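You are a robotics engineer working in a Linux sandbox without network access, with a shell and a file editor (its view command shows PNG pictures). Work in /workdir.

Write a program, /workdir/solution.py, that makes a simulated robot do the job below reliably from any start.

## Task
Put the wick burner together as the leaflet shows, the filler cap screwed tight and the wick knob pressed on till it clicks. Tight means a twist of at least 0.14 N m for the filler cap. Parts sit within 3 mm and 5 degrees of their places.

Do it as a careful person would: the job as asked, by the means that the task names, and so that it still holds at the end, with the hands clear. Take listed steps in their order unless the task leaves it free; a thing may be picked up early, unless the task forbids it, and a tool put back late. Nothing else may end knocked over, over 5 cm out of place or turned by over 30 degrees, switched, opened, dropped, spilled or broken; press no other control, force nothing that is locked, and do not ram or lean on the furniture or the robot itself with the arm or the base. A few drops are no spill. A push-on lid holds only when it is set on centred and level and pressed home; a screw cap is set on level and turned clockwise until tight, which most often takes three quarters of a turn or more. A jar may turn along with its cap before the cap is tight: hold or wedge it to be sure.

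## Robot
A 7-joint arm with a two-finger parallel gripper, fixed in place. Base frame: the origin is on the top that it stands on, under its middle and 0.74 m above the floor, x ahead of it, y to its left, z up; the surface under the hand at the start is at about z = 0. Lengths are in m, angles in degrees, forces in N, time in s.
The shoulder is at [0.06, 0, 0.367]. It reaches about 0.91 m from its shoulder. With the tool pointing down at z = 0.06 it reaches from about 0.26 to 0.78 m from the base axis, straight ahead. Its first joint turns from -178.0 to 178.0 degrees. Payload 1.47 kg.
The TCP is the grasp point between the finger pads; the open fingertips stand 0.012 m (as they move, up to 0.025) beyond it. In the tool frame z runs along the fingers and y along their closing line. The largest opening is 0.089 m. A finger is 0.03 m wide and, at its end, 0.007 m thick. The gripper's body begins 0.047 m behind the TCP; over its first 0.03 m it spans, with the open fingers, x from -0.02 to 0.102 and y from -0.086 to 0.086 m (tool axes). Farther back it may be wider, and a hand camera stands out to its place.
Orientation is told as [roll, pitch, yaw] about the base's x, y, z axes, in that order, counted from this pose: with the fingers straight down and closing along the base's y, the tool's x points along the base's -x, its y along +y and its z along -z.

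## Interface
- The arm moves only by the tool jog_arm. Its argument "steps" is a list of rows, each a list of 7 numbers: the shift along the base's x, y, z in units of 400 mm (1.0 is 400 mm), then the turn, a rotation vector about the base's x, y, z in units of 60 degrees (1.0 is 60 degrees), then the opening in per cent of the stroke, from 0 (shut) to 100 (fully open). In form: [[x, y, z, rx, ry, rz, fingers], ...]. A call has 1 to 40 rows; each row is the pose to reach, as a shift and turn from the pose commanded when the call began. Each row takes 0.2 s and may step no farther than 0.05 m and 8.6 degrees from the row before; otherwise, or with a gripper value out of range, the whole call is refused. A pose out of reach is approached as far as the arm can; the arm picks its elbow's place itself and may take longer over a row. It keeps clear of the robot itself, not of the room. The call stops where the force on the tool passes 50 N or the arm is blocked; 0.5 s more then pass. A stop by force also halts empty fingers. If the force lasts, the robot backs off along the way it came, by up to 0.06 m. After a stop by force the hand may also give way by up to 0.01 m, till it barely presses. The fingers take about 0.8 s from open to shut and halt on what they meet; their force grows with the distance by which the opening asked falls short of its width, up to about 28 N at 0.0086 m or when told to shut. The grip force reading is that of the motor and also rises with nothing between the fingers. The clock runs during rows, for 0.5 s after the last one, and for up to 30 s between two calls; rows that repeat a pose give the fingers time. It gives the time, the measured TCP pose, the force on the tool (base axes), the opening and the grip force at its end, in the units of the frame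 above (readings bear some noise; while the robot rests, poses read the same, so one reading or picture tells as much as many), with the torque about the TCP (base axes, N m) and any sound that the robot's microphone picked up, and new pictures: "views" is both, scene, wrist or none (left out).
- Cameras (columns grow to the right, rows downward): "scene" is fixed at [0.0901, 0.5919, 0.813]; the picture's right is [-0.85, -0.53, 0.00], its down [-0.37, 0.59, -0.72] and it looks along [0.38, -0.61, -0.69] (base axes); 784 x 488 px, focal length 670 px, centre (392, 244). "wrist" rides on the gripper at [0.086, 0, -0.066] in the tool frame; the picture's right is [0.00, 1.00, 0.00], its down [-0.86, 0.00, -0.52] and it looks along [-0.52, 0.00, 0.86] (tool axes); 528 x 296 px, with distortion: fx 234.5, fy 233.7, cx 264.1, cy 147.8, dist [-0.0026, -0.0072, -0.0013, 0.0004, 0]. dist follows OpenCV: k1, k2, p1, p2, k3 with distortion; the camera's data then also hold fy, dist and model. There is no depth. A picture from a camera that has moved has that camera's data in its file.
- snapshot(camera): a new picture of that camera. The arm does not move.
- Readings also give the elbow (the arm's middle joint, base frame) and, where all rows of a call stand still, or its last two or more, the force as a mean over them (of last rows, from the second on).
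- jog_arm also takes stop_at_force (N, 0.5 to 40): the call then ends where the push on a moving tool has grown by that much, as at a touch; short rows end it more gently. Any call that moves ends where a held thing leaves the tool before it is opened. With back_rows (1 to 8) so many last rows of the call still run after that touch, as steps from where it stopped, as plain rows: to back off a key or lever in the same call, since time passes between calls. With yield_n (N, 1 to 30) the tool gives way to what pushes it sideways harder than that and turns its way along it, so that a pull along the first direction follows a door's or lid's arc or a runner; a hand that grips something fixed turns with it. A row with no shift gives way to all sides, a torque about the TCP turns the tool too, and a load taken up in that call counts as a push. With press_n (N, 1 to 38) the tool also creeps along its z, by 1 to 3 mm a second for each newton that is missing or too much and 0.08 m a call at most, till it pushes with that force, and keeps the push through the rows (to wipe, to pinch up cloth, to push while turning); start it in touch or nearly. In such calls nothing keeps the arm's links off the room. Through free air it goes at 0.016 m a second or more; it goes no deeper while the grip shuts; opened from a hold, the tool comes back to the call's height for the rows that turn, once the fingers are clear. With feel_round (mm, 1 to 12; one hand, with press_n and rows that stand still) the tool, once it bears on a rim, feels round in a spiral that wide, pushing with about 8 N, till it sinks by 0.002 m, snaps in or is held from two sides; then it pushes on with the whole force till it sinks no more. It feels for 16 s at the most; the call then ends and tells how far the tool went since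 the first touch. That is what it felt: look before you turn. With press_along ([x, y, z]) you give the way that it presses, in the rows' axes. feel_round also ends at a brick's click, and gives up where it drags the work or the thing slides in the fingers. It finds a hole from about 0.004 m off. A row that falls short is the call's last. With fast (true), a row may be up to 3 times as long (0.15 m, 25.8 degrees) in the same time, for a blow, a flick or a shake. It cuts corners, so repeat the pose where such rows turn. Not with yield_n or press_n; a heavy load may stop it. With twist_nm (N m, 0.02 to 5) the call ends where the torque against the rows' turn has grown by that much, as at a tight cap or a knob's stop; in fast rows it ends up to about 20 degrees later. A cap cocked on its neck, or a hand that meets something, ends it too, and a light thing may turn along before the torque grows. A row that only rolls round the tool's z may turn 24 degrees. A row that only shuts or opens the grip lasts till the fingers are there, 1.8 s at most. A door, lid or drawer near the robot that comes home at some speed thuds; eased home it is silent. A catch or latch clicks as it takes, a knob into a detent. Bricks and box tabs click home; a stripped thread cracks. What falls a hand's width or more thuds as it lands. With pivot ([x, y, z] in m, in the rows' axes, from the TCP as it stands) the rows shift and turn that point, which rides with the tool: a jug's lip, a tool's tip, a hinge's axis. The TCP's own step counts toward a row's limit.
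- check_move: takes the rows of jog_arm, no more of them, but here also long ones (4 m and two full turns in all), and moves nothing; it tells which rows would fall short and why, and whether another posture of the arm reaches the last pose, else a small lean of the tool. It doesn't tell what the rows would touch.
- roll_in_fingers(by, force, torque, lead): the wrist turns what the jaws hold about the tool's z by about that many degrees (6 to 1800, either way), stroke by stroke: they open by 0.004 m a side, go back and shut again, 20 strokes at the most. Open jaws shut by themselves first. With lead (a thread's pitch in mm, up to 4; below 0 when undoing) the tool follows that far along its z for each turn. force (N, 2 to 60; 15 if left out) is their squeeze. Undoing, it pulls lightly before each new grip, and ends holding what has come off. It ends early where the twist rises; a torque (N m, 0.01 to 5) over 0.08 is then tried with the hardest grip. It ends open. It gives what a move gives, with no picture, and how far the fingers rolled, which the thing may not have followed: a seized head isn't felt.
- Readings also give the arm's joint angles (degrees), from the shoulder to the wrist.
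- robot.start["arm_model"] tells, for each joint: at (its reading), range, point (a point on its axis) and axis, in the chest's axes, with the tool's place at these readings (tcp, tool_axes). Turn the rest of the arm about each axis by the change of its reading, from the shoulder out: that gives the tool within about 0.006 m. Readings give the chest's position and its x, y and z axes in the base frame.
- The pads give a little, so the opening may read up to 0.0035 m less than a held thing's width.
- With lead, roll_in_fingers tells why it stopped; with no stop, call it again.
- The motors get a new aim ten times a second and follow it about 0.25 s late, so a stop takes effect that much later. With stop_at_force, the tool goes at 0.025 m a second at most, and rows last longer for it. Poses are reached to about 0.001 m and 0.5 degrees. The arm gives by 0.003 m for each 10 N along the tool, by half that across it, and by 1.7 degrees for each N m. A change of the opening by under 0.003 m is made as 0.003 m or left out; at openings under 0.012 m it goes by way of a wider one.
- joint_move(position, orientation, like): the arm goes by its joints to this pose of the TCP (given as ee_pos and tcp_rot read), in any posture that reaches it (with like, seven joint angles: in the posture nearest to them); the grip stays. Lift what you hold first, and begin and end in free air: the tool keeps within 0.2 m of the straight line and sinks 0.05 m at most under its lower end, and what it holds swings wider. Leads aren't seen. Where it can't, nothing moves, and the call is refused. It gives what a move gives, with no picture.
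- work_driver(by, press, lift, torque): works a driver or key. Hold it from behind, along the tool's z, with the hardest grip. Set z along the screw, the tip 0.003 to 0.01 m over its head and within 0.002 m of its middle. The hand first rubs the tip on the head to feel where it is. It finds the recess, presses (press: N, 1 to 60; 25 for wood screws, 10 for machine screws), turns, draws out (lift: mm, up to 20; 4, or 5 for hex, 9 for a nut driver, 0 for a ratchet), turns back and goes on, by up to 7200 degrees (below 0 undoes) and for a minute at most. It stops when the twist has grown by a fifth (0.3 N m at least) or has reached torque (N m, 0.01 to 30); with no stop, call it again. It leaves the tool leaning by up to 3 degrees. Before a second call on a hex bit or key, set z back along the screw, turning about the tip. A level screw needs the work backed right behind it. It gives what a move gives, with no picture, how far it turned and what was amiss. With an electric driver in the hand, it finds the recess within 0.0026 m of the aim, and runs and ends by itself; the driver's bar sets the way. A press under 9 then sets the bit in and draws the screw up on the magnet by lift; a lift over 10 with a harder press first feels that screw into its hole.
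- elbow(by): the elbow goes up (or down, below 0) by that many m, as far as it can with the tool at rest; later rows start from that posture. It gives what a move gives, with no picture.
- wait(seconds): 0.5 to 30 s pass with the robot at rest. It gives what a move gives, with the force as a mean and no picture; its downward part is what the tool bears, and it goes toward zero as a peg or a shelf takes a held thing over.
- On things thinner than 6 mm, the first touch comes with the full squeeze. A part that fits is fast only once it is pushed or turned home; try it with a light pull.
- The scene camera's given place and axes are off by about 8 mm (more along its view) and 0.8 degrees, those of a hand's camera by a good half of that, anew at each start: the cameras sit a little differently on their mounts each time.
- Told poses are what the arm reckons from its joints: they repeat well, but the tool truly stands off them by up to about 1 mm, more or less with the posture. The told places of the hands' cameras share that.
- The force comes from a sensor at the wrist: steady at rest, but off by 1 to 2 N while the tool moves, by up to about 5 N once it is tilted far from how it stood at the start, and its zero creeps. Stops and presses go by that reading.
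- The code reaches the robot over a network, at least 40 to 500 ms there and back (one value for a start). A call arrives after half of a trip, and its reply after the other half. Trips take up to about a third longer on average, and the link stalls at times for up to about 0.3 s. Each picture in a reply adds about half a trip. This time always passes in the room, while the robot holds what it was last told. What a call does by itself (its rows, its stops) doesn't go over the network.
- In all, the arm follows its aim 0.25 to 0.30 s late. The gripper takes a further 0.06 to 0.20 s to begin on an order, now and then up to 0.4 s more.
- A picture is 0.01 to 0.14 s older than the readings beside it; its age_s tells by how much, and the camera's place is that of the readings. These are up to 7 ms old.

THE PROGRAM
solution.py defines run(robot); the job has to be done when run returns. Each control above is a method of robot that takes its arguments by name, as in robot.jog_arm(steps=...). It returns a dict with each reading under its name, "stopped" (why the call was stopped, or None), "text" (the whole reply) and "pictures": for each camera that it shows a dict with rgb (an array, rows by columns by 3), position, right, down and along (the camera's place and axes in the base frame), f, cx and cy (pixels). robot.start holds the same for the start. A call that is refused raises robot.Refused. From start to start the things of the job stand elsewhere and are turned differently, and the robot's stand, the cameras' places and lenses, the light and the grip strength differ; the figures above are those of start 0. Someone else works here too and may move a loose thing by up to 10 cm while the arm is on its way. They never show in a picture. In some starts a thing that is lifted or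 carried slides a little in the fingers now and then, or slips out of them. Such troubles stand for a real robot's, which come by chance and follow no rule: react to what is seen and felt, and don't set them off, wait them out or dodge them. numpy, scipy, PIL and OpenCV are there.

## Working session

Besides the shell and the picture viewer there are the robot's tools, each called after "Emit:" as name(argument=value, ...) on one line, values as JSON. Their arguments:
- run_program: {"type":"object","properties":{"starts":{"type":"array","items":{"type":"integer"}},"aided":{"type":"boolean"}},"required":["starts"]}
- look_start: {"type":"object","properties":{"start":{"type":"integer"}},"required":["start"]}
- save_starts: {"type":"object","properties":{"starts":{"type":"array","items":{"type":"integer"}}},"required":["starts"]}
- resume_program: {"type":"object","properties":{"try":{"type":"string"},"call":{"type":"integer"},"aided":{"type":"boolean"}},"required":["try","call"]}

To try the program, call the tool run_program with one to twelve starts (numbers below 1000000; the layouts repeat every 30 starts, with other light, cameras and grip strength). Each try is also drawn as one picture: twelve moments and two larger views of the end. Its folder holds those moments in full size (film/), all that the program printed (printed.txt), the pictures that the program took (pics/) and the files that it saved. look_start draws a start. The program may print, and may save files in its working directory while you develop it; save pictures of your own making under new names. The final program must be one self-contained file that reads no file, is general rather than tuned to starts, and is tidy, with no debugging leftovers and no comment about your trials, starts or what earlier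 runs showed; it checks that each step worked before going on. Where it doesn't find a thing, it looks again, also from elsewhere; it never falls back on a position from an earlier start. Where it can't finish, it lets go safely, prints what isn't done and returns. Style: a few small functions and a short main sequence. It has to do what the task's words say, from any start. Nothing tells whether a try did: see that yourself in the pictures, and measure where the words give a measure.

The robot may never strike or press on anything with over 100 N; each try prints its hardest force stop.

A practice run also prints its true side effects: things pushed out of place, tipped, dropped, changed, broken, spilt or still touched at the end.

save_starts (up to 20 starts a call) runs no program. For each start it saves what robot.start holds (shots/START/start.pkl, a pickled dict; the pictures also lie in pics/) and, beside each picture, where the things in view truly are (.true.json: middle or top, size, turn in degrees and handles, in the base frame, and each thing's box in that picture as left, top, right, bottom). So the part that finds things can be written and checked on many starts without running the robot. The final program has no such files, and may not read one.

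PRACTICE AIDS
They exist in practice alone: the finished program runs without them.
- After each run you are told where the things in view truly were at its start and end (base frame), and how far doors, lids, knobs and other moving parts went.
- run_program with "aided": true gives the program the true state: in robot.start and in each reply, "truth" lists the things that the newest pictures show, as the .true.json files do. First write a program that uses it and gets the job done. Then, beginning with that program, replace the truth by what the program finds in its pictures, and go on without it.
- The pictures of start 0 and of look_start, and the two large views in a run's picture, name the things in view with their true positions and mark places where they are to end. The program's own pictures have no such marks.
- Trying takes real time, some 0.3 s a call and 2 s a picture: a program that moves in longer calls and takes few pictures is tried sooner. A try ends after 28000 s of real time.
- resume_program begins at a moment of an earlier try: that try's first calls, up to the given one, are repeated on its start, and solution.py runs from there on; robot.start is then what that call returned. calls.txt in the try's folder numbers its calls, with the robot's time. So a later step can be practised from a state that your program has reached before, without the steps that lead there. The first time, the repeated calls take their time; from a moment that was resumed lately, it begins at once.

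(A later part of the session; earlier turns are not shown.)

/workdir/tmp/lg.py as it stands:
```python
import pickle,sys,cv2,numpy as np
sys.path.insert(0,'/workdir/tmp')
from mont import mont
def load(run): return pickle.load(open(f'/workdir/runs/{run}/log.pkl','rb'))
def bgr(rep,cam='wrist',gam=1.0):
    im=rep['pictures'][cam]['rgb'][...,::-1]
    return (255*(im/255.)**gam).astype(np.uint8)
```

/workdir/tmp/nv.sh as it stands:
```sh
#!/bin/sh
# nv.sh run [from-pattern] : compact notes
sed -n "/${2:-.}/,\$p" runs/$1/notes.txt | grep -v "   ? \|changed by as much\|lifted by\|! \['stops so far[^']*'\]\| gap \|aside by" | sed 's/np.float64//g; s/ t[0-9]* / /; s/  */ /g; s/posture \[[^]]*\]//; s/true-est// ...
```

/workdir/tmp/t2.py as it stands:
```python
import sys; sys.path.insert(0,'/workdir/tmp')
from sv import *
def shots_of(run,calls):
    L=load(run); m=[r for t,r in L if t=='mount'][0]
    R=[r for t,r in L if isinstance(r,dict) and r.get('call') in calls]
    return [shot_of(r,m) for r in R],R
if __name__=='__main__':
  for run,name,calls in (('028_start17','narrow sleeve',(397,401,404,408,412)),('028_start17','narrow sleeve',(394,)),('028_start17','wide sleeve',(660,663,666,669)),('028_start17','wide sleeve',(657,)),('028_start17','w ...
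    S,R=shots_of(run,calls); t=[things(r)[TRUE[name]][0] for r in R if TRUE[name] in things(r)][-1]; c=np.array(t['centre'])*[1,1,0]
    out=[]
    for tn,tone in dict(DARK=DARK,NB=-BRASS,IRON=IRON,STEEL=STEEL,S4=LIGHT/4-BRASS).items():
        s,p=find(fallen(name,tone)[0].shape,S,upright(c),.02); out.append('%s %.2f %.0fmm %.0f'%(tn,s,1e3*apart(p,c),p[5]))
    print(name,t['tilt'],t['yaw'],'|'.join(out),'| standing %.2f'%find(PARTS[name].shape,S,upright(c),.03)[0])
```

```bash
cd /workdir && ls runs | tail -8; for s in 0 15; do echo "#### $s"; tmp/nv.sh 029_start$s "===== knock" 150 | grep -v "chose\|above 0\.\| look 0\|foot above" | head -70; done
```

```text
028_start0
028_start17
028_start20
028_start32
029_start0
029_start15
029_start31
029_start33
#### 0
#58 ===== knock filler cap
#76 aside at [ 0.7086 -0.2353 0. 0. 0. 60. ]
#97 tip 1 from [ 0.4951 0.2867 -0.8202]
#101 aside at [ 0.4461 0.0547 0. 0. 0. -81.9371]
#107 top towards 39.41824309945731
#132 examined 5 [(0.75), (0.34)] [(-0.39), (0.0), (0.04), (0.04)]
#132 filler cap examined standing [0.448 0.058 0. ]  [-0.7 -0.5 0. ] tilt 0 yaw 35.0 [ 0. 0. 60.] 
#149 aside at [ 0.6431 -0.3092 0. 0. 0. 80. ]
#178 aside at [ 0.6166 -0.2242 0. 0. 0. 220. ]
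#188 ===== right filler cap
#203 aside at [ 0.7086 -0.2353 0. 0. 0. 40. ]
#213 ===== knock wick knob
#229 aside at [ 0.4758 0.0589 0. 0. 0. 100. ]
#252 aside at [ 0.624 -0.2046 0. 0. 0. 120. ]
#274 tip 1 from [-0.1572 0.4424 -0.8829]
#278 aside at [ 0.4461 0.0547 0. 0. 0. -81.9371]
#284 top towards -50.420454435644636
#308 examined 5 [(0.41), (0.26)] [(0.19), (0.22), (0.01), (0.01)]
#308 wick knob examined standing [0.447 0.054 0. ]  [0.3 0.6 0. ] tilt 0 yaw 48.0 [ 0. 0. 120.] 
#323 aside at [ 0.6579 -0.3443 0. 0. 0. 140. ]
#350 aside at [ 0.72 0.0007 0. 0. 0. 340. ]
#361 ===== right wick knob
#373 TROUBLE wick knob the grip missed
#392 aside at [ 0.624 -0.2046 0. 0. 0. 180. ]
#401 ===== knock narrow sleeve
#418 aside at [ 0.6579 -0.3443 0. 0. 0. 40. ]
#439 tip 1 from [ 0.4434 -0.3662 -0.8181]
#442 aside at [ 0.4709 0.0634 0.0232 51.3888 60.6546 67.5515]
#449 top towards -0.11484522108752819
#449 ===== right narrow sleeve
#474 examined 5 [(0.1), (0.28)] []
#474 narrow sleeve examined lying [0.359 0.088 0. ]  [147.3 -29.1 -6. ] tilt 90 yaw -88.0 [ 0. 0. 93.2] 
#474 TROUBLE narrow sleeve it is out of reach
#480 TROUBLE narrow sleeve it is out of reach
#481 ===== knock wide sleeve
#497 aside at [ 0.6961 -0.3373 0. 0. 0. 60. ]
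#519 tip 1 from [ 0.5387 -0.1969 -0.8192]
#541 ! ['out of reach, approached as far as the arm can: row 1 (row 1: the arm is stretched; short by 0.021 m and 5.0 degrees)']
#544 aside at [ 0.6536 -0.0361 0.0429 -0.0266 99.79 130.4639]
#551 top towards 80.2300700009368
#551 ===== right wide sleeve
#572 examined 3 [(0.11), (0.31)] []
#572 wide sleeve examined lying [0.667 0.017 0. ]  [ 1.7 -2.5 -17. ] tilt 90 yaw 27.0 [ 0. 0. 26.6] 
#573 TROUBLE wide sleeve it is out of reach
#580 TROUBLE wide sleeve it is out of reach
#581 ! ['out of reach, approached as far as the arm can: row 6 (row 6: the arm is stretched; short by 0.004 m and 0.0 degrees)']
#581 cpu 106
#### 15
#60 ===== knock filler cap
#78 aside at [ 0.5471 -0.2331 0. 0. 0. 60. ]
#100 tip 1 from [-0.5518 -0.0991 -0.8281]
#103 aside at [ 0.6539 -0.2331 0.014 -37.5605 -65.29 33.9822]
#109 top towards 169.61359587900398
#134 examined 5 [(0.37), (0.68)] [(0.58), (0.17), (0.13), (0.13)]
#134 filler cap examined lying [ 0.639 -0.232 0. ]  [-0.6 0. -6. ] tilt 90 yaw 81.0 [ 0. 0. 83.3] 
#154 aside at [ 0.1197 -0.3246 0. 0. 0. -169.5775]
#188 examined 5 [(0.28), (0.71)] [(0.1), (0.2), (0.11), (0.11)]
#188 filler cap examined lying [ 0.12 -0.325 0. ]  [-1.3 0.6 -6. ] tilt 90 yaw 10.0 [0. 0. 9.1] 
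#206 aside at [ 0.3711 -0.2132 0.0082 61.0484 51.0336 67.9618]
#212 ===== right filler cap
#236 examined 5 [(0.61), (0.42)] [(0.02), (-0.02), (0.66), (0.66)]
#236 filler cap examined inverted [ 0.39 -0.218 0. ]  [45.2 -6.9 76. ] tilt 166 yaw -139.0 [ -0. -0. -171.6] (old)
#251 ! ['stopped in row 3: the held thing left the tool; the commanded pose is now the measured one']
#251 TROUBLE filler cap the filler cap slipped out of the fingers
#275 examined 5 [(0.65), (0.41)] [(-0.02), (-0.1), (0.78), (0.78)]
#275 filler cap examined inverted [ 0.434 -0.232 0. ]  [-2.7 -1.9 79. ] tilt 180 yaw -142.0 [ 0. 0. 170.1] (old)
#300 aside at [ 0.6535 -0.2345 0.014 -92.7365 0.0606 115.5979]
#331 examined 5 [(0.31), (0.74)] [(0.06), (0.55), (-0.13), (-0.13)]
#331 filler cap examined lying [ 0.638 -0.227 0. ]  [ 0.7 -0.2 -6. ] tilt 90 yaw -108.0 [ 0. 0. 253.7] 
#348 aside at [ 0.1647 -0.2811 0. 0. 0. -159.5775]
#379 examined 4 [(0.22), (0.56)] [(0.17), (0.16), (-0.16), (-0.16)]
#379 filler cap examined lying [ 0.165 -0.281 0. ]  [-0.1 -0.6 -6. ] tilt 90 yaw -159.0 [ -0. -0. -161.6] 
#391 aside at [ 0.4724 -0.18 0. 0. 0. -113.5775]
#417 examined 4 [(0.4), (0.71)] [(0.35), (0.02), (-0.13), (-0.13)]
#417 filler cap examined lying [ 0.475 -0.181 0. ]  [ 1.3 -0.6 -6. ] tilt 90 yaw -114.0 [ -0. -0. -113.1] 
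#426 ! ['stopped in row 3: the held thing left the tool; the commanded pose is now the measured one']
#426 TROUBLE filler cap the filler cap slipped out of the fingers
#427 ===== knock wick knob
#445 aside at [ 0.1197 -0.3246 0. 0. 0. 40. ]
#470 aside at [ 0.75 0.0051 0. 0. 0. 80. ]
#482 check wide sleeve 0.39 [0.0038 0.0058 0. 0. 0. 0. ]
#493 tip 1 from [ 0.2898 -0.495 -0.8191]
#498 aside at [ 0.1548 -0.2846 0. 0. 0. -161.5775]
#504 top towards -62.82649291066771
#523 examined 3 [(0.45), (0.29)] [(0.33), (0.37), (-0.02), (-0.02)]
#523 wick knob examined standing [ 0.152 -0.289 0. ]  [0.3 0.5 0. ] tilt 0 yaw -55.0 [ 0. 0. 80.] 
#565 aside at [ 0.3992 -0.1925 0. 0. 0. 60. ]
#590 aside at [ 0.5901 -0.2096 0. 0. 0. 220. ]
#601 ===== right wick knob
#617 aside at [ 0.75 0.0051 0. 0. 0. 60. ]
#627 ===== knock narrow sleeve
#643 aside at [ 0.4253 -0.2073 0. 0. 0. 80. ]
#662 tip 1 from [-0.4848 0.2788 -0.829 ]
#666 aside at [ 0.1324 -0.2909 0.0241 -44.4229 -119.0102 127.032 ]
#672 top towards -110.84783063307498
#672 ===== right narrow sleeve
#693 examined 4 [(0.09), (0.17)] []
#693 narrow sleeve examined lying [ 0.261 -0.181 0. ]  [-140.5 -148.8 -4. ] tilt 90 yaw -21.0 [ -0. -0. -172.6] 
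#701 examined 1 [(0.08), (0.21)] []
#701 narrow sleeve examined lying [ 0.086 -0.056 0. ]  [ 34.1 -274.1 -4. ] tilt 90 yaw -21.0 [ 0. 0. -6.1] 
#713 narrow sleeve scan 0.29 [0.437 0.035 0. ]  [-317.2 -365.3 -4. ] tilt 90 yaw -21.0 [ 0. 0. 125.5] 
#733 examined 4 [(0.09), (0.26)] []
#733 narrow sleeve examined lying [0.261 0.082 0. ]  [-141.2 -412. -4. ] tilt 90 yaw -21.0 [0. 0. 4.7] 
#746 narrow sleeve scan 0.37 [ 0.125 -0.329 0. ]  [-4.5 -0.6 -4. ] tilt 90 yaw -21.0 [ 0. 0. 160.4] 
#767 examined 4 [(0.09), (0.42)] []
#767 narrow sleeve examined lying [ 0.122 -0.33 0. ]  [-2. -0.2 -4. ] tilt 90 yaw -21.0 [ 0. 0. 161.1] 
#767 check tank 0.10 [-0.0028 0.0066 0. 0. 0. 3.4865]
#781 aside at [ 0.1019 -0.2755 0.036 88.9425 -16.0299 -15.6935]
#808 examined 4 [(0.59), (0.23)] []
#808 narrow sleeve examined standing [ 0.091 -0.304 0. ]  [-0.3 0.3 0. ] tilt 0 yaw 82.0 [ 0. 0. 158.7] 
#808 check tank 0.12 [-0.017 -0.0126 0. 0. 0. -3.7984]
#829 aside at [ 0.597 -0.191 0. 0. 0. 200. ]
#838 cpu 185
```

```bash
cd /workdir && for s in 31 33; do echo "#### $s"; tmp/nv.sh 029_start$s "===== knock" 150 | grep -v "chose\|above 0\.\| look 0\|foot above" | head -50; done; tmp/nv.sh 029_start15 "===== knock" 170 | sed -n '/^#188 exam/,/^#252/p'
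```

```text
#### 31
#59 ===== knock filler cap
#76 aside at [ 0.1418 -0.4425 0. 0. 0. 340. ]
#97 tip 1 from [-0.102 0.5484 -0.83 ]
#101 aside at [ 0.786 0.0562 0.014 -38.298 -66.8386 50.9209]
#107 top towards 179.6277445366058
#120 examined 1 [(0.6), (0.71)] [(0.37), (0.0), (0.28), (0.28)]
#120 filler cap examined lying [0.77 0.059 0. ]  [-1.1 -0.7 -5. ] tilt 90 yaw 88.0 [ -0. -0. -94.2] 
#139 aside at [ 0.0755 -0.3456 0.0082 73.999 0.3779 0.0989]
#148 ===== right filler cap
#176 examined 5 [(0.72), (0.23)] [(-0.07), (-0.28), (0.08), (0.08)]
#176 filler cap examined standing [ 0.076 -0.36 0. ]  [-0.9 -0.9 0. ] tilt 0 yaw 72.0 [ 0. 0. 89.] 
#189 aside at [ 0.4352 -0.2485 0. 0. 0. 220. ]
#198 ===== knock wick knob
#216 aside at [ 0.7386 -0.2406 0. 0. 0. 200. ]
#242 aside at [ 0.5921 -0.2773 0. 0. 0. 140. ]
#266 tip 1 from [-0.4017 -0.24 -0.8837]
#266 TROUBLE wick knob the hand cannot get there
#267 TROUBLE wick knob the hand cannot get there
#268 ! ['out of reach, approached as far as the arm can: row 2 (row 2: the arm is stretched; short by 0.006 m and 0.0 degrees)']
#268 ===== right wick knob
#268 TROUBLE wick knob the hand cannot get there
#269 ! ['out of reach, approached as far as the arm can: row 2 (row 2: the arm is stretched; short by 0.007 m and 0.0 degrees)']
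#269 TROUBLE wick knob the hand cannot get there
#270 ! ['out of reach, approached as far as the arm can: row 2 (row 2: the arm is stretched; short by 0.008 m and 0.0 degrees)']
#270 cpu 101
#### 33
#59 ===== knock filler cap
#72 ! ['stopped in row 4: the held thing left the tool; the commanded pose is now the measured one']
#72 TROUBLE filler cap the filler cap slipped out of the fingers
#84 examined 1 [(0.58), (0.47)] [(0.0), (0.06), (-0.6), (-0.6)]
#84 filler cap examined standing [ 0.771 -0.034 0. ]  [ 1.8 -0.1 0. ] tilt 0 yaw -147.0 [ 0. 0. 79.6] 
#100 aside at [ 0.6708 -0.2501 0. 0. 0. 140. ]
#118 ! ['the wrist leant on something, up to 10 N']
#119 ! ['the wrist leant on something, up to 14 N']
#121 tip 1 from [ 0.5377 -0.1954 -0.8202]
#123 ! ['heard: thud', 'stopped in row 11: the held thing left the tool; the commanded pose is now the measured one']
#123 TROUBLE filler cap the filler cap slipped out of the fingers
#124 ===== right filler cap
#140 examined 3 [(0.34), (0.74)] [(0.15), (0.0), (-0.1), (-0.1)]
#140 filler cap examined lying [ 0.422 -0.305 0. ]  [ 0.9 0.5 -5. ] tilt 90 yaw 161.0 [ 0. 0. 161.9] 
#150 TROUBLE filler cap the hand cannot get there
#151 TROUBLE filler cap the hand cannot get there
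#152 cpu 63
#188 examined 5 [(0.28), (0.71)] [(0.1), (0.2), (0.11), (0.11)]
#188 filler cap examined lying [ 0.12 -0.325 0. ]  [-1.3 0.6 -6. ] tilt 90 yaw 10.0 [0. 0. 9.1] 
#191 chose #0 of 31 twist 37 lean 0 room 20.0  [-59. -13. -12. 136. -3. 57. -35.]
#192 filler cap above 0.78 [ 0.12 -0.324 0. ]  [-1.1 -0.1 -6. ] tilt 90 yaw 10.0 [ -0. -0. -170.2] 
#195 chose #0 of 8 twist -0 lean -34 room 17.2  [-66. 32. -15. 112. 8. 71. -6.]
#196 filler cap look 0.67 [ 0.12 -0.325 0. ]  [-1. 1.1 -6. ] tilt 90 yaw 10.0 [ -0. -0. -171.6] 
#206 chose #0 of 64 twist -164 lean 40 room 8.8  [-26. 45. 1. 90. -10. 84. 170.]
#206 aside at [ 0.3711 -0.2132 0.0082 61.0484 51.0336 67.9618]
#210 foot above seat 1.8 [0.5, 0.2, 0.5]
#212 ===== right filler cap
#216 chose #0 of 32 twist 1 lean 0 room 20.0  [-18. 0. -16. 122. 0. 58. -1.]
#217 filler cap above 0.78 [ 0.39 -0.217 0. ]  [45.1 -8.4 76. ] tilt 166 yaw -139.0 [ -0. -0. -171.6] (old)
#220 chose #0 of 2 twist -96 lean -19 room 15.7  [-26. 18. -11. 143. 60. 25. 50.]
#224 chose #0 of 2 twist -8 lean -19 room 12.3  [-20. 28. -14. 124. 13. 48. -1.]
#227 chose #0 of 3 twist 8 lean -19 room 20.0  [-18. 28. -14. 124. 5. 48. -12.]
#231 chose #0 of 3 twist 58 lean -19 room 20.0  [-13. 22. -12. 135. -22. 34. -42.]
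#235 chose #0 of 2 twist 141 lean -19 room 12.2  [ -1. 22. -38. 146. -86. -5. -65.]
#236 examined 5 [(0.61), (0.42)] [(0.02), (-0.02), (0.66), (0.66)]
#236 filler cap examined inverted [ 0.39 -0.218 0. ]  [45.2 -6.9 76. ] tilt 166 yaw -139.0 [ -0. -0. -171.6] (old)
#242 chose #3 of 166 twist 8 lean -34 room 10.7  [-17. 41. -15. 97. 4. 76. -12.]
#243 filler cap look 0.80 [ 0.388 -0.217 0. ]  [46.9 -8.5 76. ] tilt 166 yaw -139.0 [ -0. -0. -171.6] (old)
#251 ! ['stopped in row 3: the held thing left the tool; the commanded pose is now the measured one']
#251 TROUBLE filler cap the filler cap slipped out of the fingers
#255 chose #0 of 32 twist -2 lean 0 room 20.0  [-16. 17. -18. 101. 6. 63. -2.]
#256 filler cap above 0.78 [ 0.437 -0.233 0. ]  [-5.7 -1.1 79. ] tilt 180 yaw -142.0 [ 0. 0. 170.1] (old)
#259 chose #0 of 1 twist -99 lean -19 room 14.1  [-18. 24. -18. 134. 60. 29. 54.]
#263 chose #0 of 1 twist -10 lean -19 room 1.0  [-15. 36. -20. 112. 18. 55. -2.]
#266 chose #0 of 3 twist 7 lean -19 room 20.0  [-14. 35. -17. 113. 10. 53. -14.]
#270 chose #0 of 3 twist 57 lean -19 room 20.0  [ -8. 29. -16. 124. -14. 38. -48.]
#274 chose #0 of 2 twist 140 lean -19 room 20.0  [ -2. 24. -30. 145. -42. -2. -104.]
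#275 examined 5 [(0.65), (0.41)] [(-0.02), (-0.1), (0.78), (0.78)]
#275 filler cap examined inverted [ 0.434 -0.232 0. ]  [-2.7 -1.9 79. ] tilt 180 yaw -142.0 [ 0. 0. 170.1] (old)
#290 chose #12 of 158 twist 31 lean -34 room 14.6  [ -7. 44. -16. 94. -6. 73. -28.]
#291 filler cap look 0.68 [ 0.432 -0.232 0. ]  [-1.1 -2.3 79. ] tilt 180 yaw -142.0 [ 0. 0. 170.1] (old)
#300 chose #0 of 43 twist 2 lean 40 room 5.3  [-42. 38. 25. 135. 19. -32. -28.]
#300 aside at [ 0.6535 -0.2345 0.014 -92.7365 0.0606 115.5979]
#304 foot above seat -0.7 [0.6, -0.4, 1.3]
#311 chose #0 of 20 twist 43 lean 0 room 20.0  [-16. 57. -3. 36. 3. 87. -44.]
#312 filler cap above 0.80 [ 0.638 -0.225 0. ]  [ 0.9 -1.5 -6. ] tilt 90 yaw -108.0 [ 0. 0. 69.7] 
#315 chose #0 of 1 twist -114 lean -19 room 9.0  [-12. 45. -16. 98. 48. 38. 82.]
#319 chose #0 of 1 twist -19 lean -19 room 20.0  [-20. 69. -8. 48. 14. 82. 15.]
#322 chose #0 of 3 twist -2 lean -19 room 20.0  [-19. 72. -6. 41. 6. 86. 0.]
#326 chose #0 of 3 twist 51 lean -19 room 14.3  [-14. 59. -2. 68. -14. 66. -45.]
#330 chose #0 of 2 twist 154 lean -19 room 18.4  [ -23. 41. 2. 108. -31. 16. -130.]
#331 examined 5 [(0.31), (0.74)] [(0.06), (0.55), (-0.13), (-0.13)]
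#331 filler cap examined lying [ 0.638 -0.227 0. ]  [ 0.7 -0.2 -6. ] tilt 90 yaw -108.0 [ 0. 0. 253.7] 
#334 chose #0 of 9 twist 5 lean -15 room 1.1  [-17. 60. -6. 58. 4. 76. -7.]
#335 filler cap look 0.79 [ 0.638 -0.227 0. ]  [ 0.7 -0.1 -6. ] tilt 90 yaw -108.0 [ -0. -0. -110.4] 
#348 chose #0 of 65 twist 0 lean -15 room 17.3  [-38. 8. -31. 149. 6. 39. -5.]
#348 aside at [ 0.1647 -0.2811 0. 0. 0. -159.5775]
#352 foot above seat 0.2 [0.8, -0.1, 0.3]
#359 chose #0 of 30 twist 5 lean 0 room 20.0  [-36. -17. -30. 137. -10. 58. 4.]
#360 filler cap above 0.77 [ 0.167 -0.281 0. ]  [-1.8 -1.2 -6. ] tilt 90 yaw -159.0 [ -0. -0. -155.2] 
#363 chose #0 of 3 twist -42 lean -19 room 20.0  [-44. 15. -31. 149. 38. 38. 15.]
#367 chose #0 of 2 twist 4 lean -19 room 4.8  [-34. 18. -31. 144. 14. 40. -15.]
#371 chose #0 of 3 twist 51 lean -19 room 20.0  [-24. 14. -35. 153. -16. 27. -39.]
#375 chose #0 of 1 twist 108 lean -19 room 2.3  [-15. 11. -54. 161. -80. 7. -44.]
#379 examined 4 [(0.22), (0.56)] [(0.17), (0.16), (-0.16), (-0.16)]
#379 filler cap examined lying [ 0.165 -0.281 0. ]  [-0.1 -0.6 -6. ] tilt 90 yaw -159.0 [ -0. -0. -161.6] 
#381 chose #0 of 5 twist -2 lean -22 room 8.1  [-57. 16. -13. 136. 6. 50. -3.]
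#382 filler cap look 0.78 [ 0.165 -0.281 0. ]  [-0.2 -1.4 -6. ] tilt 90 yaw -159.0 [ -0. -0. -160.8] 
#391 chose #0 of 47 twist -0 lean -22 room 7.5  [-30. 38. 8. 100. -5. 64. 3.]
#391 aside at [ 0.4724 -0.18 0. 0. 0. -113.5775]
#395 foot above seat 0.2 [0.4, 0.3, 0.7]
#401 chose #0 of 28 twist 17 lean 0 room 20.0  [-26. 13. 6. 106. -1. 62. -16.]
#402 filler cap above 0.79 [ 0.475 -0.18 0. ]  [ 1. -1.7 -6. ] tilt 90 yaw -114.0 [ -0. -0. -114.1] 
#405 chose #0 of 3 twist -68 lean -19 room 20.0  [-32. 28. 2. 125. 30. 37. 47.]
#409 chose #0 of 3 twist -17 lean -19 room 20.0  [-29. 34. 3. 112. 5. 52. 14.]
#412 chose #0 of 2 twist -0 lean -19 room 18.3  [-28. 35. 4. 110. -3. 54. 2.]
#416 chose #0 of 1 twist 155 lean -19 room 17.4  [ -8. 24. -22. 141. -60. -4. -102.]
#417 examined 4 [(0.4), (0.71)] [(0.35), (0.02), (-0.13), (-0.13)]
#417 filler cap examined lying [ 0.475 -0.181 0. ]  [ 1.3 -0.6 -6. ] tilt 90 yaw -114.0 [ -0. -0. -113.1] 
#420 chose #0 of 8 twist 0 lean -34 room 7.9  [-28. 53. 6. 74. -4. 87. 2.]
#421 filler cap look 0.77 [ 0.474 -0.182 0. ]  [ 2.2 -0.5 -6. ] tilt 90 yaw -114.0 [ -0. -0. -115.3] 
#426 ! ['stopped in row 3: the held thing left the tool; the commanded pose is now the measured one']
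#426 TROUBLE filler cap the filler cap slipped out of the fingers
#427 ===== knock wick knob
#430 chose #0 of 27 twist 3 lean -15 room 20.0  [ -4. -28. 26. 150. 10. 71. -14.]
#431 wick knob above 0.62 [0.157 0.028 0. ]  [0.3 0.5 0. ] tilt 0 yaw -160.0 [ 0. 0. 91.4] 
#434 chose #0 of 21 twist -17 lean -34 room 18.0  [-22. -4. 11. 166. 13. 51. 6.]
#435 wick knob look 0.55 [0.156 0.029 0. ]  [ 0.6 -0.5 0. ] tilt 0 yaw -160.0 [ 0. 0. 91.4] 
#445 chose #0 of 83 twist -0 lean -34 room 15.8  [-63. 32. -18. 113. 9. 71. -7.]
#445 aside at [ 0.1197 -0.3246 0. 0. 0. 40. ]
#449 foot above seat 0.1 [0.8, -0.1, 0.4]
#456 chose #0 of 31 twist -11 lean 0 room 20.0  [-58. -10. -24. 132. -5. 57. 15.]
#457 wick knob above 0.62 [ 0.121 -0.33 0. ]  [-0.6 -0.4 0. ] tilt 0 yaw 148.0 [ 0. 0. 40.] 
#459 chose #0 of 214 twist 40 lean 0 room 18.4  [-45. 6. -33. 156. 9. 19. -46.]
#460 wick knob look 0.50 [ 0.12 -0.329 0. ]  [-0.1 -0.7 0. ] tilt 0 yaw 148.0 [ 0. 0. 40.] 
#470 chose #0 of 374 twist -1 lean -0 room 17.1  [ 0. 60. 1. 61. -1. 59. 1.]
#470 aside at [ 0.75 0.0051 0. 0. 0. 80. ]
#476 foot above seat -0.2 [0.5, -0.1, 0.6]
#481 chose #0 of 19 twist -87 lean 0 room 20.0  [-3. 53. -8. 44. 6. 84. 85.]
#482 wick knob above 0.59 [0.75 0.005 0. ]  [-0.9 -0.4 0. ] tilt 0 yaw -171.0 [ 0. 0. 80.] 
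#482 check wide sleeve 0.39 [0.0038 0.0058 0. 0. 0. 0. ]
#486 chose #1 of 122 twist -73 lean 35 room 6.4  [ 30. 52. -22. 87. -28. 38. 98.]
#487 wick knob look 0.64 [0.749 0.005 0. ]  [-0.2 0.2 0. ] tilt 0 yaw -171.0 [ 0. 0. 80.] 
#493 tip 1 from [ 0.2898 -0.495 -0.8191]
#498 chose #0 of 20 twist 147 lean 35 room 15.9  [ -52. 28. -38. 128. 36. 68. -175.]
#498 aside at [ 0.1548 -0.2846 0. 0. 0. -161.5775]
#502 foot above seat 0.4 [0.5, -0.2, 0.5]
#504 top towards -62.82649291066771
#510 chose #0 of 31 twist 6 lean 0 room 20.0  [-37. -17. -31. 137. -10. 58. 2.]
#511 wick knob above 0.61 [ 0.153 -0.289 0. ]  [-0.6 -0.1 0. ] tilt 0 yaw -55.0 [ 0. 0. 80.] 
#514 chose #0 of 3 twist -56 lean -19 room 20.0  [-46. 14. -33. 151. 47. 35. 22.]
#518 chose #0 of 2 twist -9 lean -19 room 20.0  [-38. 19. -33. 144. 21. 42. -7.]
#522 chose #0 of 3 twist 71 lean -19 room 19.0  [-20. 13. -42. 158. -32. 19. -47.]
#523 examined 3 [(0.45), (0.29)] [(0.33), (0.37), (-0.02), (-0.02)]
#523 wick knob examined standing [ 0.152 -0.289 0. ]  [0.3 0.5 0. ] tilt 0 yaw -55.0 [ 0. 0. 80.] 
#525 chose #0 of 32 twist 56 lean 0 room 20.0  [-16. -30. -39. 144. -21. 62. -38.]
#526 wick knob above 0.62 [ 0.152 -0.289 0. ]  [-0. -0.5 0. ] tilt 0 yaw -55.0 [ -0. -0. -100.] 
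#531 chose #2 of 200 twist -138 lean 0 room 18.4  [-64. -0. -8. 163. 1. 18. 137.]
#532 wick knob look 0.44 [ 0.155 -0.29 0. ]  [-2.8 1.2 0. ] tilt 0 yaw -55.0 [ -0. -0. -100.] 
#565 chose #24 of 380 twist -20 lean 0 room 19.9  [-18. 12. -11. 146. 5. 22. 17.]
#565 aside at [ 0.3992 -0.1925 0. 0. 0. 60. ]
#569 foot above seat 0.0 [0.0, -0.4, 1.0]
#574 chose #0 of 32 twist -3 lean 0 room 20.0  [-15. 3. -15. 119. 1. 58. 2.]
#575 wick knob above 0.60 [ 0.402 -0.195 0. ]  [-0.3 -0.9 0. ] tilt 0 yaw 105.0 [ 0. 0. 60.] 
#577 chose #0 of 32 twist 47 lean 0 room 20.0  [-10. -3. -10. 125. -1. 57. -47.]
#578 wick knob above 0.62 [ 0.402 -0.195 0. ]  [ 0.5 -0.6 0. ] tilt 0 yaw 105.0 [ -0. -0. -120.] 
#580 chose #0 of 163 twist 30 lean 0 room 18.4  [-16. 13. -12. 145. 8. 23. -36.]
#581 wick knob look 0.48 [ 0.402 -0.196 0. ]  [0.5 0.2 0. ] tilt 0 yaw 105.0 [ -0. -0. -120.] 
#590 chose #0 of 385 twist 2 lean 0 room 19.1  [-14. 37. -8. 104. 8. 40. -7.]
#590 aside at [ 0.5901 -0.2096 0. 0. 0. 220. ]
#594 foot above seat -2.5 [0.7, -0.5, 0.6]
#600 chose #0 of 24 twist -10 lean 0 room 20.0  [-16. 39. -11. 67. 7. 75. 7.]
#601 wick knob above 0.63 [ 0.591 -0.209 0. ]  [-0.1 -1.7 0. ] tilt 0 yaw 90.0 [ -0. -0. -140.] 
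#601 ===== right wick knob
#604 chose #0 of 24 twist -11 lean 0 room 20.0  [-16. 40. -11. 66. 7. 75. 6.]
#605 wick knob above 0.63 [ 0.591 -0.21 0. ]  [-0.4 -1.3 0. ] tilt 0 yaw 90.0 [ 0. 0. 40.] 
#607 chose #0 of 126 twist 2 lean 0 room 18.4  [-15. 37. -7. 104. 7. 39. -6.]
#608 wick knob look 0.51 [ 0.59 -0.21 0. ]  [ 0.6 -0.7 0. ] tilt 0 yaw 90.0 [ 0. 0. 40.] 
#617 chose #0 of 382 twist -0 lean -0 room 16.2  [ 0. 61. -0. 60. 1. 59. -1.]
#617 aside at [ 0.75 0.0051 0. 0. 0. 60. ]
#621 foot above seat 0.0 [0.3, -0.5, 0.6]
#626 chose #0 of 19 twist -87 lean 0 room 20.0  [ -0. 53. -16. 44. 12. 84. 83.]
#627 wick knob above 0.59 [0.753 0.005 0. ]  [-0.8 -0.9 0. ] tilt 0 yaw 111.0 [ 0. 0. 60.] 
#627 ===== knock narrow sleeve
#630 chose #0 of 24 twist -1 lean 0 room 20.0  [ 1. 52. -7. 45. 6. 83. -1.]
#631 narrow sleeve above 0.53 [ 0.665 -0.024 0. ]  [-0.1 -0.6 0. ] tilt 0 yaw -179.0 [ 0. 0. 91.4] 
#633 chose #0 of 179 twist -16 lean 0 room 16.5  [ 5. 38. -9. 93. 7. 50. 12.]
#634 narrow sleeve look 0.54 [ 0.665 -0.025 0. ]  [0.4 0.2 0. ] tilt 0 yaw -179.0 [ 0. 0. 91.4] 
#643 chose #0 of 466 twist 0 lean 0 room 20.0  [ -7. 9. -22. 139. 7. 33. -5.]
#643 aside at [ 0.4253 -0.2073 0. 0. 0. 80. ]
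#647 foot above seat 0.3 [0.3, -0.7, 0.5]
#652 chose #0 of 33 twist -3 lean 0 room 20.0  [ -9. 9. -23. 112. 4. 60. 0.]
#653 narrow sleeve above 0.46 [ 0.425 -0.208 0. ]  [-0.4 -0.5 0. ] tilt 0 yaw 169.0 [ 0. 0. 80.] 
#655 chose #0 of 213 twist -0 lean -34 room 20.0  [-14. 42. -21. 88. 12. 87. -8.]
#656 narrow sleeve look 0.65 [ 0.425 -0.208 0. ]  [-0.1 -0.2 0. ] tilt 0 yaw 169.0 [ 0. 0. 80.] 
#662 tip 1 from [-0.4848 0.2788 -0.829 ]
#666 chose #0 of 86 twist 163 lean 56 room 20.0  [ -87. 57. -12. 77. 20. 103. -174.]
#666 aside at [ 0.1324 -0.2909 0.0241 -44.4229 -119.0102 127.032 ]
#670 foot above seat 0.4 [0.7, -0.4, -0.2]
#672 top towards -110.84783063307498
#672 ===== right narrow sleeve
#678 chose #0 of 32 twist 10 lean 0 room 20.0  [-38. -18. -33. 138. -12. 58. 0.]
#679 narrow sleeve above 0.40 [ 0.23 -0.18 0. ]  [-109.8 -150.5 -4. ] tilt 90 yaw -21.0 [ 0. 0. 115.9] 
#681 chose #0 of 3 twist -37 lean -19 room 15.7  [-35. -0. -28. 154. 18. 42. 25.]
#685 chose #0 of 3 twist 2 lean -19 room 6.1  [-24. 6. -22. 146. 2. 47. -4.]
#688 chose #0 of 3 twist 15 lean -19 room 12.5  [-19. 5. -20. 148. -5. 46. -12.]
#692 chose #0 of 2 twist 55 lean -19 room 14.4  [ -9. -7. -17. 163. -32. 37. -34.]
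#693 examined 4 [(0.09), (0.17)] []
#693 narrow sleeve examined lying [ 0.261 -0.181 0. ]  [-140.5 -148.8 -4. ] tilt 90 yaw -21.0 [ -0. -0. -172.6] 
#695 chose #0 of 11 twist 33 lean 0 room 20.0  [-16. -31. -19. 149. -11. 61. -23.]
#696 narrow sleeve above 0.35 [ 0.117 -0.102 0. ]  [ 3. -228.3 -4. ] tilt 90 yaw -21.0 [ 0. 0. 72.6] 
#698 chose #0 of 2 twist -1 lean -19 room 20.0  [-20. -24. -51. 170. -25. 49. 19.]
#701 examined 1 [(0.08), (0.21)] []
#701 narrow sleeve examined lying [ 0.086 -0.056 0. ]  [ 34.1 -274.1 -4. ] tilt 90 yaw -21.0 [ 0. 0. -6.1] 
#713 narrow sleeve scan 0.29 [0.437 0.035 0. ]  [-317.2 -365.3 -4. ] tilt 90 yaw -21.0 [ 0. 0. 125.5] 
#717 chose #0 of 33 twist -7 lean 0 room 20.0  [ 2. 0. 2. 122. 0. 58. 7.]
#718 narrow sleeve above 0.40 [0.301 0.114 0. ]  [-180.9 -444. -4. ] tilt 90 yaw -21.0 [ 0. 0. 90.5] 
#720 chose #0 of 3 twist -61 lean -19 room 20.0  [ 3. -6. 2. 162. 32. 36. 40.]
#724 chose #0 of 3 twist -6 lean -19 room 20.0  [ 14. 8. 8. 142. 1. 48. 5.]
#728 chose #0 of 3 twist 34 lean -19 room 20.0  [ 24. 4. 15. 149. -18. 44. -22.]
#732 chose #0 of 3 twist 79 lean -19 room 20.0  [ 28. -14. 20. 171. -34. 26. -58.]
#733 examined 4 [(0.09), (0.26)] []
#733 narrow sleeve examined lying [0.261 0.082 0. ]  [-141.2 -412. -4. ] tilt 90 yaw -21.0 [0. 0. 4.7] 
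#746 narrow sleeve scan 0.37 [ 0.125 -0.329 0. ]  [-4.5 -0.6 -4. ] tilt 90 yaw -21.0 [ 0. 0. 160.4] 
#750 chose #0 of 31 twist -36 lean 0 room 20.0  [-34. -18. -50. 134. -16. 59. 50.]
#751 narrow sleeve above 0.46 [ 0.12 -0.33 0. ]  [-0.4 0. -4. ] tilt 90 yaw -21.0 [ 0. 0. 157.6] 
#755 chose #0 of 3 twist -17 lean -19 room 20.0  [-85. 17. -1. 129. 7. 52. 12.]
#758 chose #0 of 2 twist -3 lean -19 room 20.0  [-82. 19. 1. 127. 1. 54. 2.]
#762 chose #0 of 2 twist 55 lean -19 room 11.4  [-70. 8. 6. 144. -27. 40. -38.]
#766 chose #0 of 2 twist 113 lean -19 room 20.0  [-73. -8. 1. 167. -60. 17. -72.]
#767 examined 4 [(0.09), (0.42)] []
#767 narrow sleeve examined lying [ 0.122 -0.33 0. ]  [-2. -0.2 -4. ] tilt 90 yaw -21.0 [ 0. 0. 161.1] 
#767 check tank 0.10 [-0.0028 0.0066 0. 0. 0. 3.4865]
#770 chose #0 of 16 twist -20 lean -34 room 20.0  [-84. 30. -6. 115. 15. 68. 9.]
#771 narrow sleeve look 0.35 [ 0.119 -0.333 0. ]  [ 0.7 3.2 -4. ] tilt 90 yaw -21.0 [ 0. 0. 158.7] 
#781 chose #0 of 23 twist 165 lean 56 room 20.0  [ -89. 45. -10. 96. 16. 96. -175.]
#781 aside at [ 0.1019 -0.2755 0.036 88.9425 -16.0299 -15.6935]
#785 foot above seat 4.8 [0.8, -0.5, 0.2]
#793 chose #0 of 33 twist -58 lean 0 room 20.0  [-78. -30. -16. 149. -9. 61. 66.]
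#794 narrow sleeve above 0.56 [ 0.091 -0.304 0. ]  [-0.3 0.3 0. ] tilt 0 yaw 82.0 [ 0. 0. 158.7] 
#796 chose #0 of 3 twist -41 lean -19 room 20.0  [-68. 9. -30. 144. 26. 45. 24.]
#800 chose #0 of 3 twist 0 lean -19 room 20.0  [-61. 16. -23. 134. 7. 51. -6.]
#804 chose #0 of 3 twist 57 lean -19 room 20.0  [-45. 3. -21. 152. -26. 37. -40.]
#807 chose #0 of 1 twist 93 lean -19 room 20.0  [-46. -10. -24. 166. -55. 28. -56.]
#808 examined 4 [(0.59), (0.23)] []
#808 narrow sleeve examined standing [ 0.091 -0.304 0. ]  [-0.3 0.3 0. ] tilt 0 yaw 82.0 [ 0. 0. 158.7] 
#808 check tank 0.12 [-0.017 -0.0126 0. 0. 0. -3.7984]
#818 chose #7 of 244 twist 20 lean -8 room 20.0  [-57. -7. -26. 155. -10. 39. -13.]
#819 narrow sleeve look 0.45 [ 0.091 -0.304 0. ]  [0.1 0.1 0. ] tilt 0 yaw 82.0 [ 0. 0. 158.7] 
#829 chose #0 of 424 twist -1 lean -8 room 20.0  [-24. 37. 6. 93. -4. 58. 3.]
#829 aside at [ 0.597 -0.191 0. 0. 0. 200. ]
#833 foot above seat 0.5 [0.5, 0.4, 0.4]
#837 chose #0 of 25 twist -12 lean 0 room 20.0  [-23. 39. 2. 67. -1. 74. 13.]
#838 narrow sleeve above 0.53 [ 0.598 -0.192 0. ]  [-0.8 -0.2 0. ] tilt 0 yaw 119.0 [ -0. -0. -160.] 
#838 cpu 185
```

```bash
cd /workdir && cat tmp/pv.py; cat tmp/mv.sh; tmp/mv.sh 029_start15 203 213; tmp/mv.sh 029_start15 243 252;  tmp/mv.sh 029_start15 420 427
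```

```text
# usage: pv.py run:call[,call..] ...  -> montage of wrist pictures
import sys; sys.path.insert(0,'/workdir/tmp')
from lg import *
ims=[]
for a in sys.argv[1:]:
    run,cs=a.split(':'); L=load(run)
    for c in cs.split(','):
        t,r=min([(t,r) for t,r in L if isinstance(r,dict) and 'call' in r],key=lambda e:abs(e[1]['call']-int(c)))
        im=bgr(r,gam=.75).copy(); cv2.putText(im,'%s #%d %s'%(run[9:],r['call'],t),(3,12),0,.45,(0,255,255),1); ims.append(im)
n=3 if len(ims)>4 or len(ims)==3 else 2
while len(ims)%n: ims.append(ims[0]*0)
cv2.imwrite('/workdir/tmp/a.png',np.vstack([np.hstack(ims[k:k+n]) for k in range(0,len(ims),n)]))
#!/bin/sh
# mv.sh run from to
awk -v a=$2 -v b=$3 '{n=substr($1,2)+0; if(n>=a&&n<=b) print}' runs/$1/moves.txt | sed "s/stops so far[^']*//; s/the commanded pose.*//; s/the force on the tool//; s/, /,/g; s/ T \[[^]]*\]//; s/jog_ t=[0-9]* //" | cut -c1-${4:-200}
#204 [0.3029,-0.4235,0.3346] [0.0,-20.6,55.1] F [0.1,-0.4,-0.2] gap 0.0311 28.2 J [-50.6,12.5,-19.6,100.7,21.1,80.6,48.8]  
#205 [0.4479,-0.2271,0.2512] [0.1,15.2,-10.0] F [0.2,0.1,-0.2] gap 0.0308 27.7 J [-28.3,12.0,0.1,113.1,-4.9,69.4,164.2]  
#206 [0.4485,-0.227,0.1099] [-0.1,39.9,-10.2] F [0.4,-0.3,-0.1] gap 0.0308 27.3 J [-26.2,45.4,1.2,89.7,-10.4,84.0,170.0]  
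#208 [0.4065,-0.22,0.0456] [-0.1,39.9,-10.2] F [1.0,0.1,-0.2] gap 0.0308 28.3 J [-27.7,47.0,1.1,100.0,-11.9,72.1,171.2] {'stop_at_force': 4} 
#209 [0.4016,-0.2187,0.0323] [0.5,40.2,-9.9] F [0.4,0.1,0.8] gap 0.0308 28.0 J [-26.0,48.5,-1.1,100.3,-10.3,70.5,169.9] {'stop_at_force': 4} ["stopped in row 20:  changed by as much as was asked; 
#210 [0.4017,-0.2187,0.0322] [0.5,40.2,-9.9] F [0.5,0.2,0.5] gap 0.0308 28.0 J [-25.9,48.5,-1.1,100.3,-10.2,70.4,169.9] {'stop_at_force': 4} ["stopped in row 4:  changed by as much as was asked; 
#211 [0.4017,-0.2187,0.0322] [0.5,40.2,-9.9] F [0.4,-0.1,0.3] gap 0.036 0.0 J [-26.0,48.5,-1.1,100.3,-10.2,70.4,169.9]  
#212 [0.4206,-0.2213,0.062] [0.4,40.1,-9.9] F [0.4,0.1,0.4] gap 0.036 0.0 J [-25.1,47.0,-1.3,96.6,-9.5,75.6,169.3]  
#213 [0.4535,-0.152,0.3231] [-0.2,0.2,59.9] F [0.2,-0.1,0.2] gap 0.036 0.2 J [-18.9,-8.8,-2.0,127.3,-0.6,61.4,99.5]  
#244 [0.4137,-0.2265,0.0673] [0.0,-33.8,158.6] F [0.8,-0.1,0.3] gap 0.0399 0.0 J [-17.0,42.6,-14.7,103.9,5.0,68.3,-12.7]  
#245 [0.3944,-0.2186,0.0315] [0.0,-33.9,158.1] F [0.8,0.0,0.1] gap 0.0399 0.0 J [-17.3,44.9,-14.2,107.8,5.9,62.3,-12.9] {'stop_at_force': 4} 
#246 [0.3945,-0.2188,0.0316] [-0.4,-34.2,158.3] F [0.5,0.0,0.6] gap 0.0308 28.7 J [-17.6,45.1,-14.1,107.3,6.0,62.9,-13.2]  
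#247 [0.4099,-0.2256,0.0622] [0.4,-34.2,158.3] F [0.5,0.0,-0.6] gap 0.0308 28.1 J [-16.9,43.0,-14.7,104.3,4.8,67.7,-12.4]  
#248 [0.4364,-0.2356,0.111] [0.0,-34.0,158.0] F [0.2,0.0,-0.3] gap 0.0308 27.9 J [-17.3,41.0,-15.0,97.5,4.5,76.4,-12.0]  
#251 [0.4621,-0.2448,0.1842] [0.0,-33.9,158.0] F [0.4,0.0,0.1] gap 0.0 22.6 J [-17.4,38.5,-15.4,88.0,3.7,88.1,-11.6]  ['stopped in row 3: the held thing left the tool; 
#252 [0.4935,-0.2571,0.244] [0.0,-33.9,158.0] F [0.7,0.3,0.0] gap 0.0 22.9 J [-18.9,41.9,-15.1,72.0,3.8,100.7,-11.7]  
#420 [0.5285,-0.2045,0.1125] [0.0,-33.9,156.8] F [0.9,0.7,-0.5] gap 0.0399 0.1 J [-27.6,52.9,6.1,74.1,-4.4,87.2,2.3]  
#422 [0.5042,-0.1962,0.0681] [-0.2,-34.0,154.8] F [0.8,-0.1,0.0] gap 0.0399 0.0 J [-29.7,52.7,7.3,82.8,-4.7,78.9,4.2]  
#423 [0.486,-0.1871,0.032] [-0.2,-34.0,154.8] F [0.7,0.4,0.0] gap 0.0399 0.1 J [-29.7,53.8,7.0,88.0,-4.9,72.6,4.3] {'stop_at_force': 4} 
#424 [0.4863,-0.1871,0.0323] [-0.2,-34.0,154.8] F [1.1,0.2,0.4] gap 0.0308 27.9 J [-29.7,53.8,7.0,88.0,-4.9,72.7,4.3]  
#425 [0.5012,-0.1943,0.0627] [0.2,-34.2,154.6] F [0.8,0.2,-0.4] gap 0.0308 27.8 J [-29.2,53.0,6.9,83.4,-4.6,78.2,4.4]  
#426 [0.5267,-0.2067,0.1127] [-0.2,-33.7,154.8] F [0.7,0.0,0.1] gap 0.0 22.1 J [-28.9,52.6,6.9,74.6,-4.0,86.8,3.7]  ['stopped in row 3: the held thing left the tool; 
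#427 [0.5563,-0.2208,0.1731] [-0.2,-33.7,154.8] F [1.1,0.2,-0.2] gap 0.0 22.4 J [-27.8,56.1,6.5,57.7,-3.7,100.1,3.2]  
```

```bash
cd /workdir && cat tmp/sl.py | head -30; for r in 023 024 025 026 027 028; do python tmp/sl.py $r 2>&1 | cut -c1-170; done; cat tmp/t3.py
```

```text
import sys,glob,re; sys.path.insert(0,'/workdir/tmp')
from lg import *
for d in sorted(glob.glob('/workdir/runs/%s_*'%sys.argv[1])):
    run=d.split('/')[-1]; N=open(d+'/notes.txt').read().split('\n'); M={int(l.split()[0][1:]):l for l in open(d+'/moves.txt') if l.strip()}
    L=None
    for i,l in enumerate(N):
        if 'TROUBLE' in l and ('slipped' in l or len(sys.argv)>2):
            L=L or load(run); c=int(l.split()[0][1:]); p=max(k for k in M if k<c)
            prev=[x for x in N[:i] if re.search(r' (look|lifted|hover|close|aside) ',x) and 'true-est' in x][-1]
            name=re.search(r'the (.*) slipped',l); name=name[1] if name else ' '.join(l.split()[3:5]); tn=name.replace(' sleeve',' burner sleeve')
            aft=[(x['centre'],x['tilt']) for t,r in L if isinstance(r,dict) and r.get('call',0)>c and r.get('truth') for x in r['truth'] if x['name']==tn][:1]
            f=lambda k:re.search(r'\[(.*?)\] \[(.*?)\] F \[(.*?)\].*gap (\S+ \S+)',M[k]).groups()
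            print(run[9:],'#%d'%c,name,'after',re.search(r' (look|lifted|hover|close|aside) ',prev)[1],'| prev z',f(p)[0].split()[-1],f(p)[3],'| at',f(c)[0],f(c)[2],re.findall(r'row \d+',M[c])[:1],'->',aft)
Traceback (most recent call last):
  File "/workdir/tmp/sl.py", line 4, in <module>
    run=d.split('/')[-1]; N=open(d+'/notes.txt').read().split('\n'); M={int(l.split()[0][1:]):l for l in open(d+'/moves.txt') if l.strip()}
                            ~~~~^^^^^^^^^^^^^^^^
FileNotFoundError: [Errno 2] No such file or directory: '/workdir/runs/024_start9/notes.txt'
61 #353 wick knob after aside | prev z 0.1129 0.0261 27.7 | at 0.1268, -0.3681, 0.0557 0.1, 0.3, 0.4 ['row 17'] -> [([0.107, -0.348, 0.012], 78)]
62 #520 flame spreader after look | prev z 0.0706 0.0152 1.7 | at 0.7459, 0.0855, 0.0756 0.2, 0.0, -0.1 ['row 1'] -> [([0.738, 0.082, 0.012], 0)]
76 #276 filler cap after look | prev z 0.0573 0.0283 1.7 | at 0.5222, -0.2704, 0.0635 0.1, 0.3, -0.5 ['row 1'] -> [([0.524, -0.272, 0.009], 0)]
78 #394 wick knob after look | prev z 0.1076 0.0048 27.2 | at 0.2468, -0.1638, 0.1378 -0.9, 0.0, -0.2 ['row 4'] -> [([0.173, -0.11, 0.011], 0)]
103 #430 narrow sleeve after look | prev z 0.0754 0.0473 27.6 | at 0.5721, 0.432, 0.1054 0.2, -0.3, -0.3 ['row 4'] -> [([0.563, 0.439, 0.036], 0)]
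103 #582 pan support after lifted | prev z 0.1103 0.0257 28.2 | at 0.72, 0.1548, 0.2998 0.1, -0.7, -1.1 ['row 7'] -> [([0.734, 0.088, 0.013], 0)]
75 #556 wind shield after lifted | prev z 0.1867 0.0049 27.2 | at 0.2385, -0.2028, 0.4077 0.6, 0.8, 0.3 ['row 9'] -> [([0.001, -0.31, 0.062], 171)]
82 #619 pan support after look | prev z 0.0614 0.026 28.1 | at 0.6881, 0.366, 0.111 -1.5, 0.4, -0.7 ['row 3'] -> [([0.726, 0.399, 0.013], 0)]
90 #264 filler cap after lifted | prev z 0.1095 0.0304 28.0 | at 0.7833, 0.0055, 0.3327 -0.2, 0.4, 0.4 ['row 8'] -> [([0.797, 0.017, 0.009], 180)]
90 #361 filler cap after lifted | prev z 0.1073 0.0308 28.2 | at 0.6444, -0.3103, 0.3232 -0.2, 0.4, -0.5 ['row 7'] -> [([0.663, -0.289, 0.012], 167)]
90 #375 filler cap after look | prev z 0.0567 0.0308 27.8 | at 0.6584, -0.2824, 0.1081 -0.3, 0.7, -0.4 ['row 3'] -> [([0.642, -0.274, 0.009], 180)]
90 #390 filler cap after look | prev z 0.0583 0.0296 0.4 | at 0.6406, -0.2748, 0.0639 -0.2, 0.7, 0.0 ['row 1'] -> [([0.642, -0.274, 0.009], 180)]
93 #474 wide sleeve after lifted | prev z 0.1658 0.0056 27.0 | at 0.707, -0.0846, 0.3357 -0.2, 0.0, -0.6 ['row 6'] -> [([0.852, 0.166, 0.042], 87)]
94 #495 wide sleeve after lifted | prev z 0.1662 0.0052 27.2 | at 0.689, -0.0729, 0.3281 0.9, 0.1, -0.2 ['row 6'] -> [([0.685, -0.114, 0.039], 0)]
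95 #259 filler cap after look | prev z 0.0309 0.0308 27.9 | at 0.807, 0.0697, 0.0607 -0.4, 0.5, -0.4 ['row 4'] -> [([0.81, 0.073, 0.009], 0)]
1 #262 wide sleeve after aside | prev z 0.1651 0.0051 26.9 | at 0.1186, -0.4461, 0.1518 0.3, -0.3, 0.7 ['row 4'] -> [([0.147, -0.418, 0.039], 0)]
15 #73 filler cap after look | prev z 0.0309 0.0304 28.3 | at 0.8241, 0.066, 0.0602 0.6, -0.4, -0.1 ['row 4'] -> [([0.827, 0.066, 0.009], 0)]
import sys; sys.path.insert(0,'/workdir/tmp')
from t2 import *
import sv
def grainy(S,k):
    out=[]
    for s in S:
        s=copy(s); g=np.log(s.rgb.mean(-1)+8); d=np.abs(g-cv2.medianBlur(g,5)); gr=cv2.blur(d,(k,k))
        s.rgb=s.rgb.copy(); s.rgb[...,1]=gr*600; out.append(s)
    return out
for run,name,calls in (('028_start17','narrow sleeve',(397,401,404,408,412)),('028_start17','narrow sleeve',(394,)),('028_start17','wide sleeve',(660,663,666,669)),('028_start17','wide sleeve',(657,))):
    S,R=shots_of(run,calls); t=[things(r)[TRUE[name]][0] for r in R if TRUE[name] in things(r)][-1]; c=np.array(t['centre'])*[1,1,0]
    out=[]; P=upright(c,t['yaw'])
    for tn,tone in dict(DARK=DARK,NB=-BRASS,IRON=IRON,STEEL=STEEL).items():
        out.append(tn+' '+' '.join('%.2f'%match(fallen(name,tone)[0].shape,P,S,slack=sl)[0] for sl in (0,.002,.004,.007)))
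    print(name,'|'.join(out))
    G=grainy(S,3); print('   grain',*['%.2f'%match(fallen(name,np.array([0,.4,0]))[0].shape,P,G,slack=sl)[0] for sl in (0,.002,.004,.007)])
```

```bash
cd /workdir && python tmp/pv.py 029_start15:656,755,767,771 029_start0:563,567 && grep -n "shield" runs/026_start95/notes.txt | head -8 | cut -c1-150
```

```text
9:#29 t57 wind shield scan 0.88 [ 0.272 -0.199  0.   ] true-est [ 0.2 -0.1  0. ] tilt 0 yaw -176.0 [ 0.   0.  99.6] 
11:#34 t84 wind shield still 0.80 [ 0.272 -0.199  0.   ] true-est [0.3 0.3 0. ] tilt 0 yaw -176.0 [ 0.   0.  96.8] 
12:#34 t84 wind shield above 0.80 [ 0.272 -0.199  0.   ] true-est [0.3 0.3 0. ] tilt 0 yaw -176.0 [ 0.   0.  96.8] 
230:#403 t700 wind shield still 0.81 [ 0.272 -0.2    0.   ] true-est [-0.2  0.9  0. ] tilt 0 yaw -176.0 [ 0.   0.  95.8] 
231:#403 t700 wind shield above 0.81 [ 0.272 -0.2    0.   ] true-est [-0.2  0.9  0. ] tilt 0 yaw -176.0 [ 0.   0.  95.8] 
233:#406 t706 wind shield look 0.81 [ 0.272 -0.199  0.   ] true-est [0.4 0.2 0. ] tilt 0 yaw -176.0 [ 0.   0.  96.4] 
235:#412 t714 wind shield lifted by grip [ 0.272 -0.2    0.08 ] true-est [ 0.1  0.7 -1.9] tilt 1 yaw -176.0 [-0.1  0.1 96.7] 
238:#416 t722 wind shield aside by grip [ 0.65  -0.292  0.08 ] true-est [-0.5  0.2 -0.7] tilt 0 yaw -73.0 [  -0.7   -0.3 -160. ] 
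```

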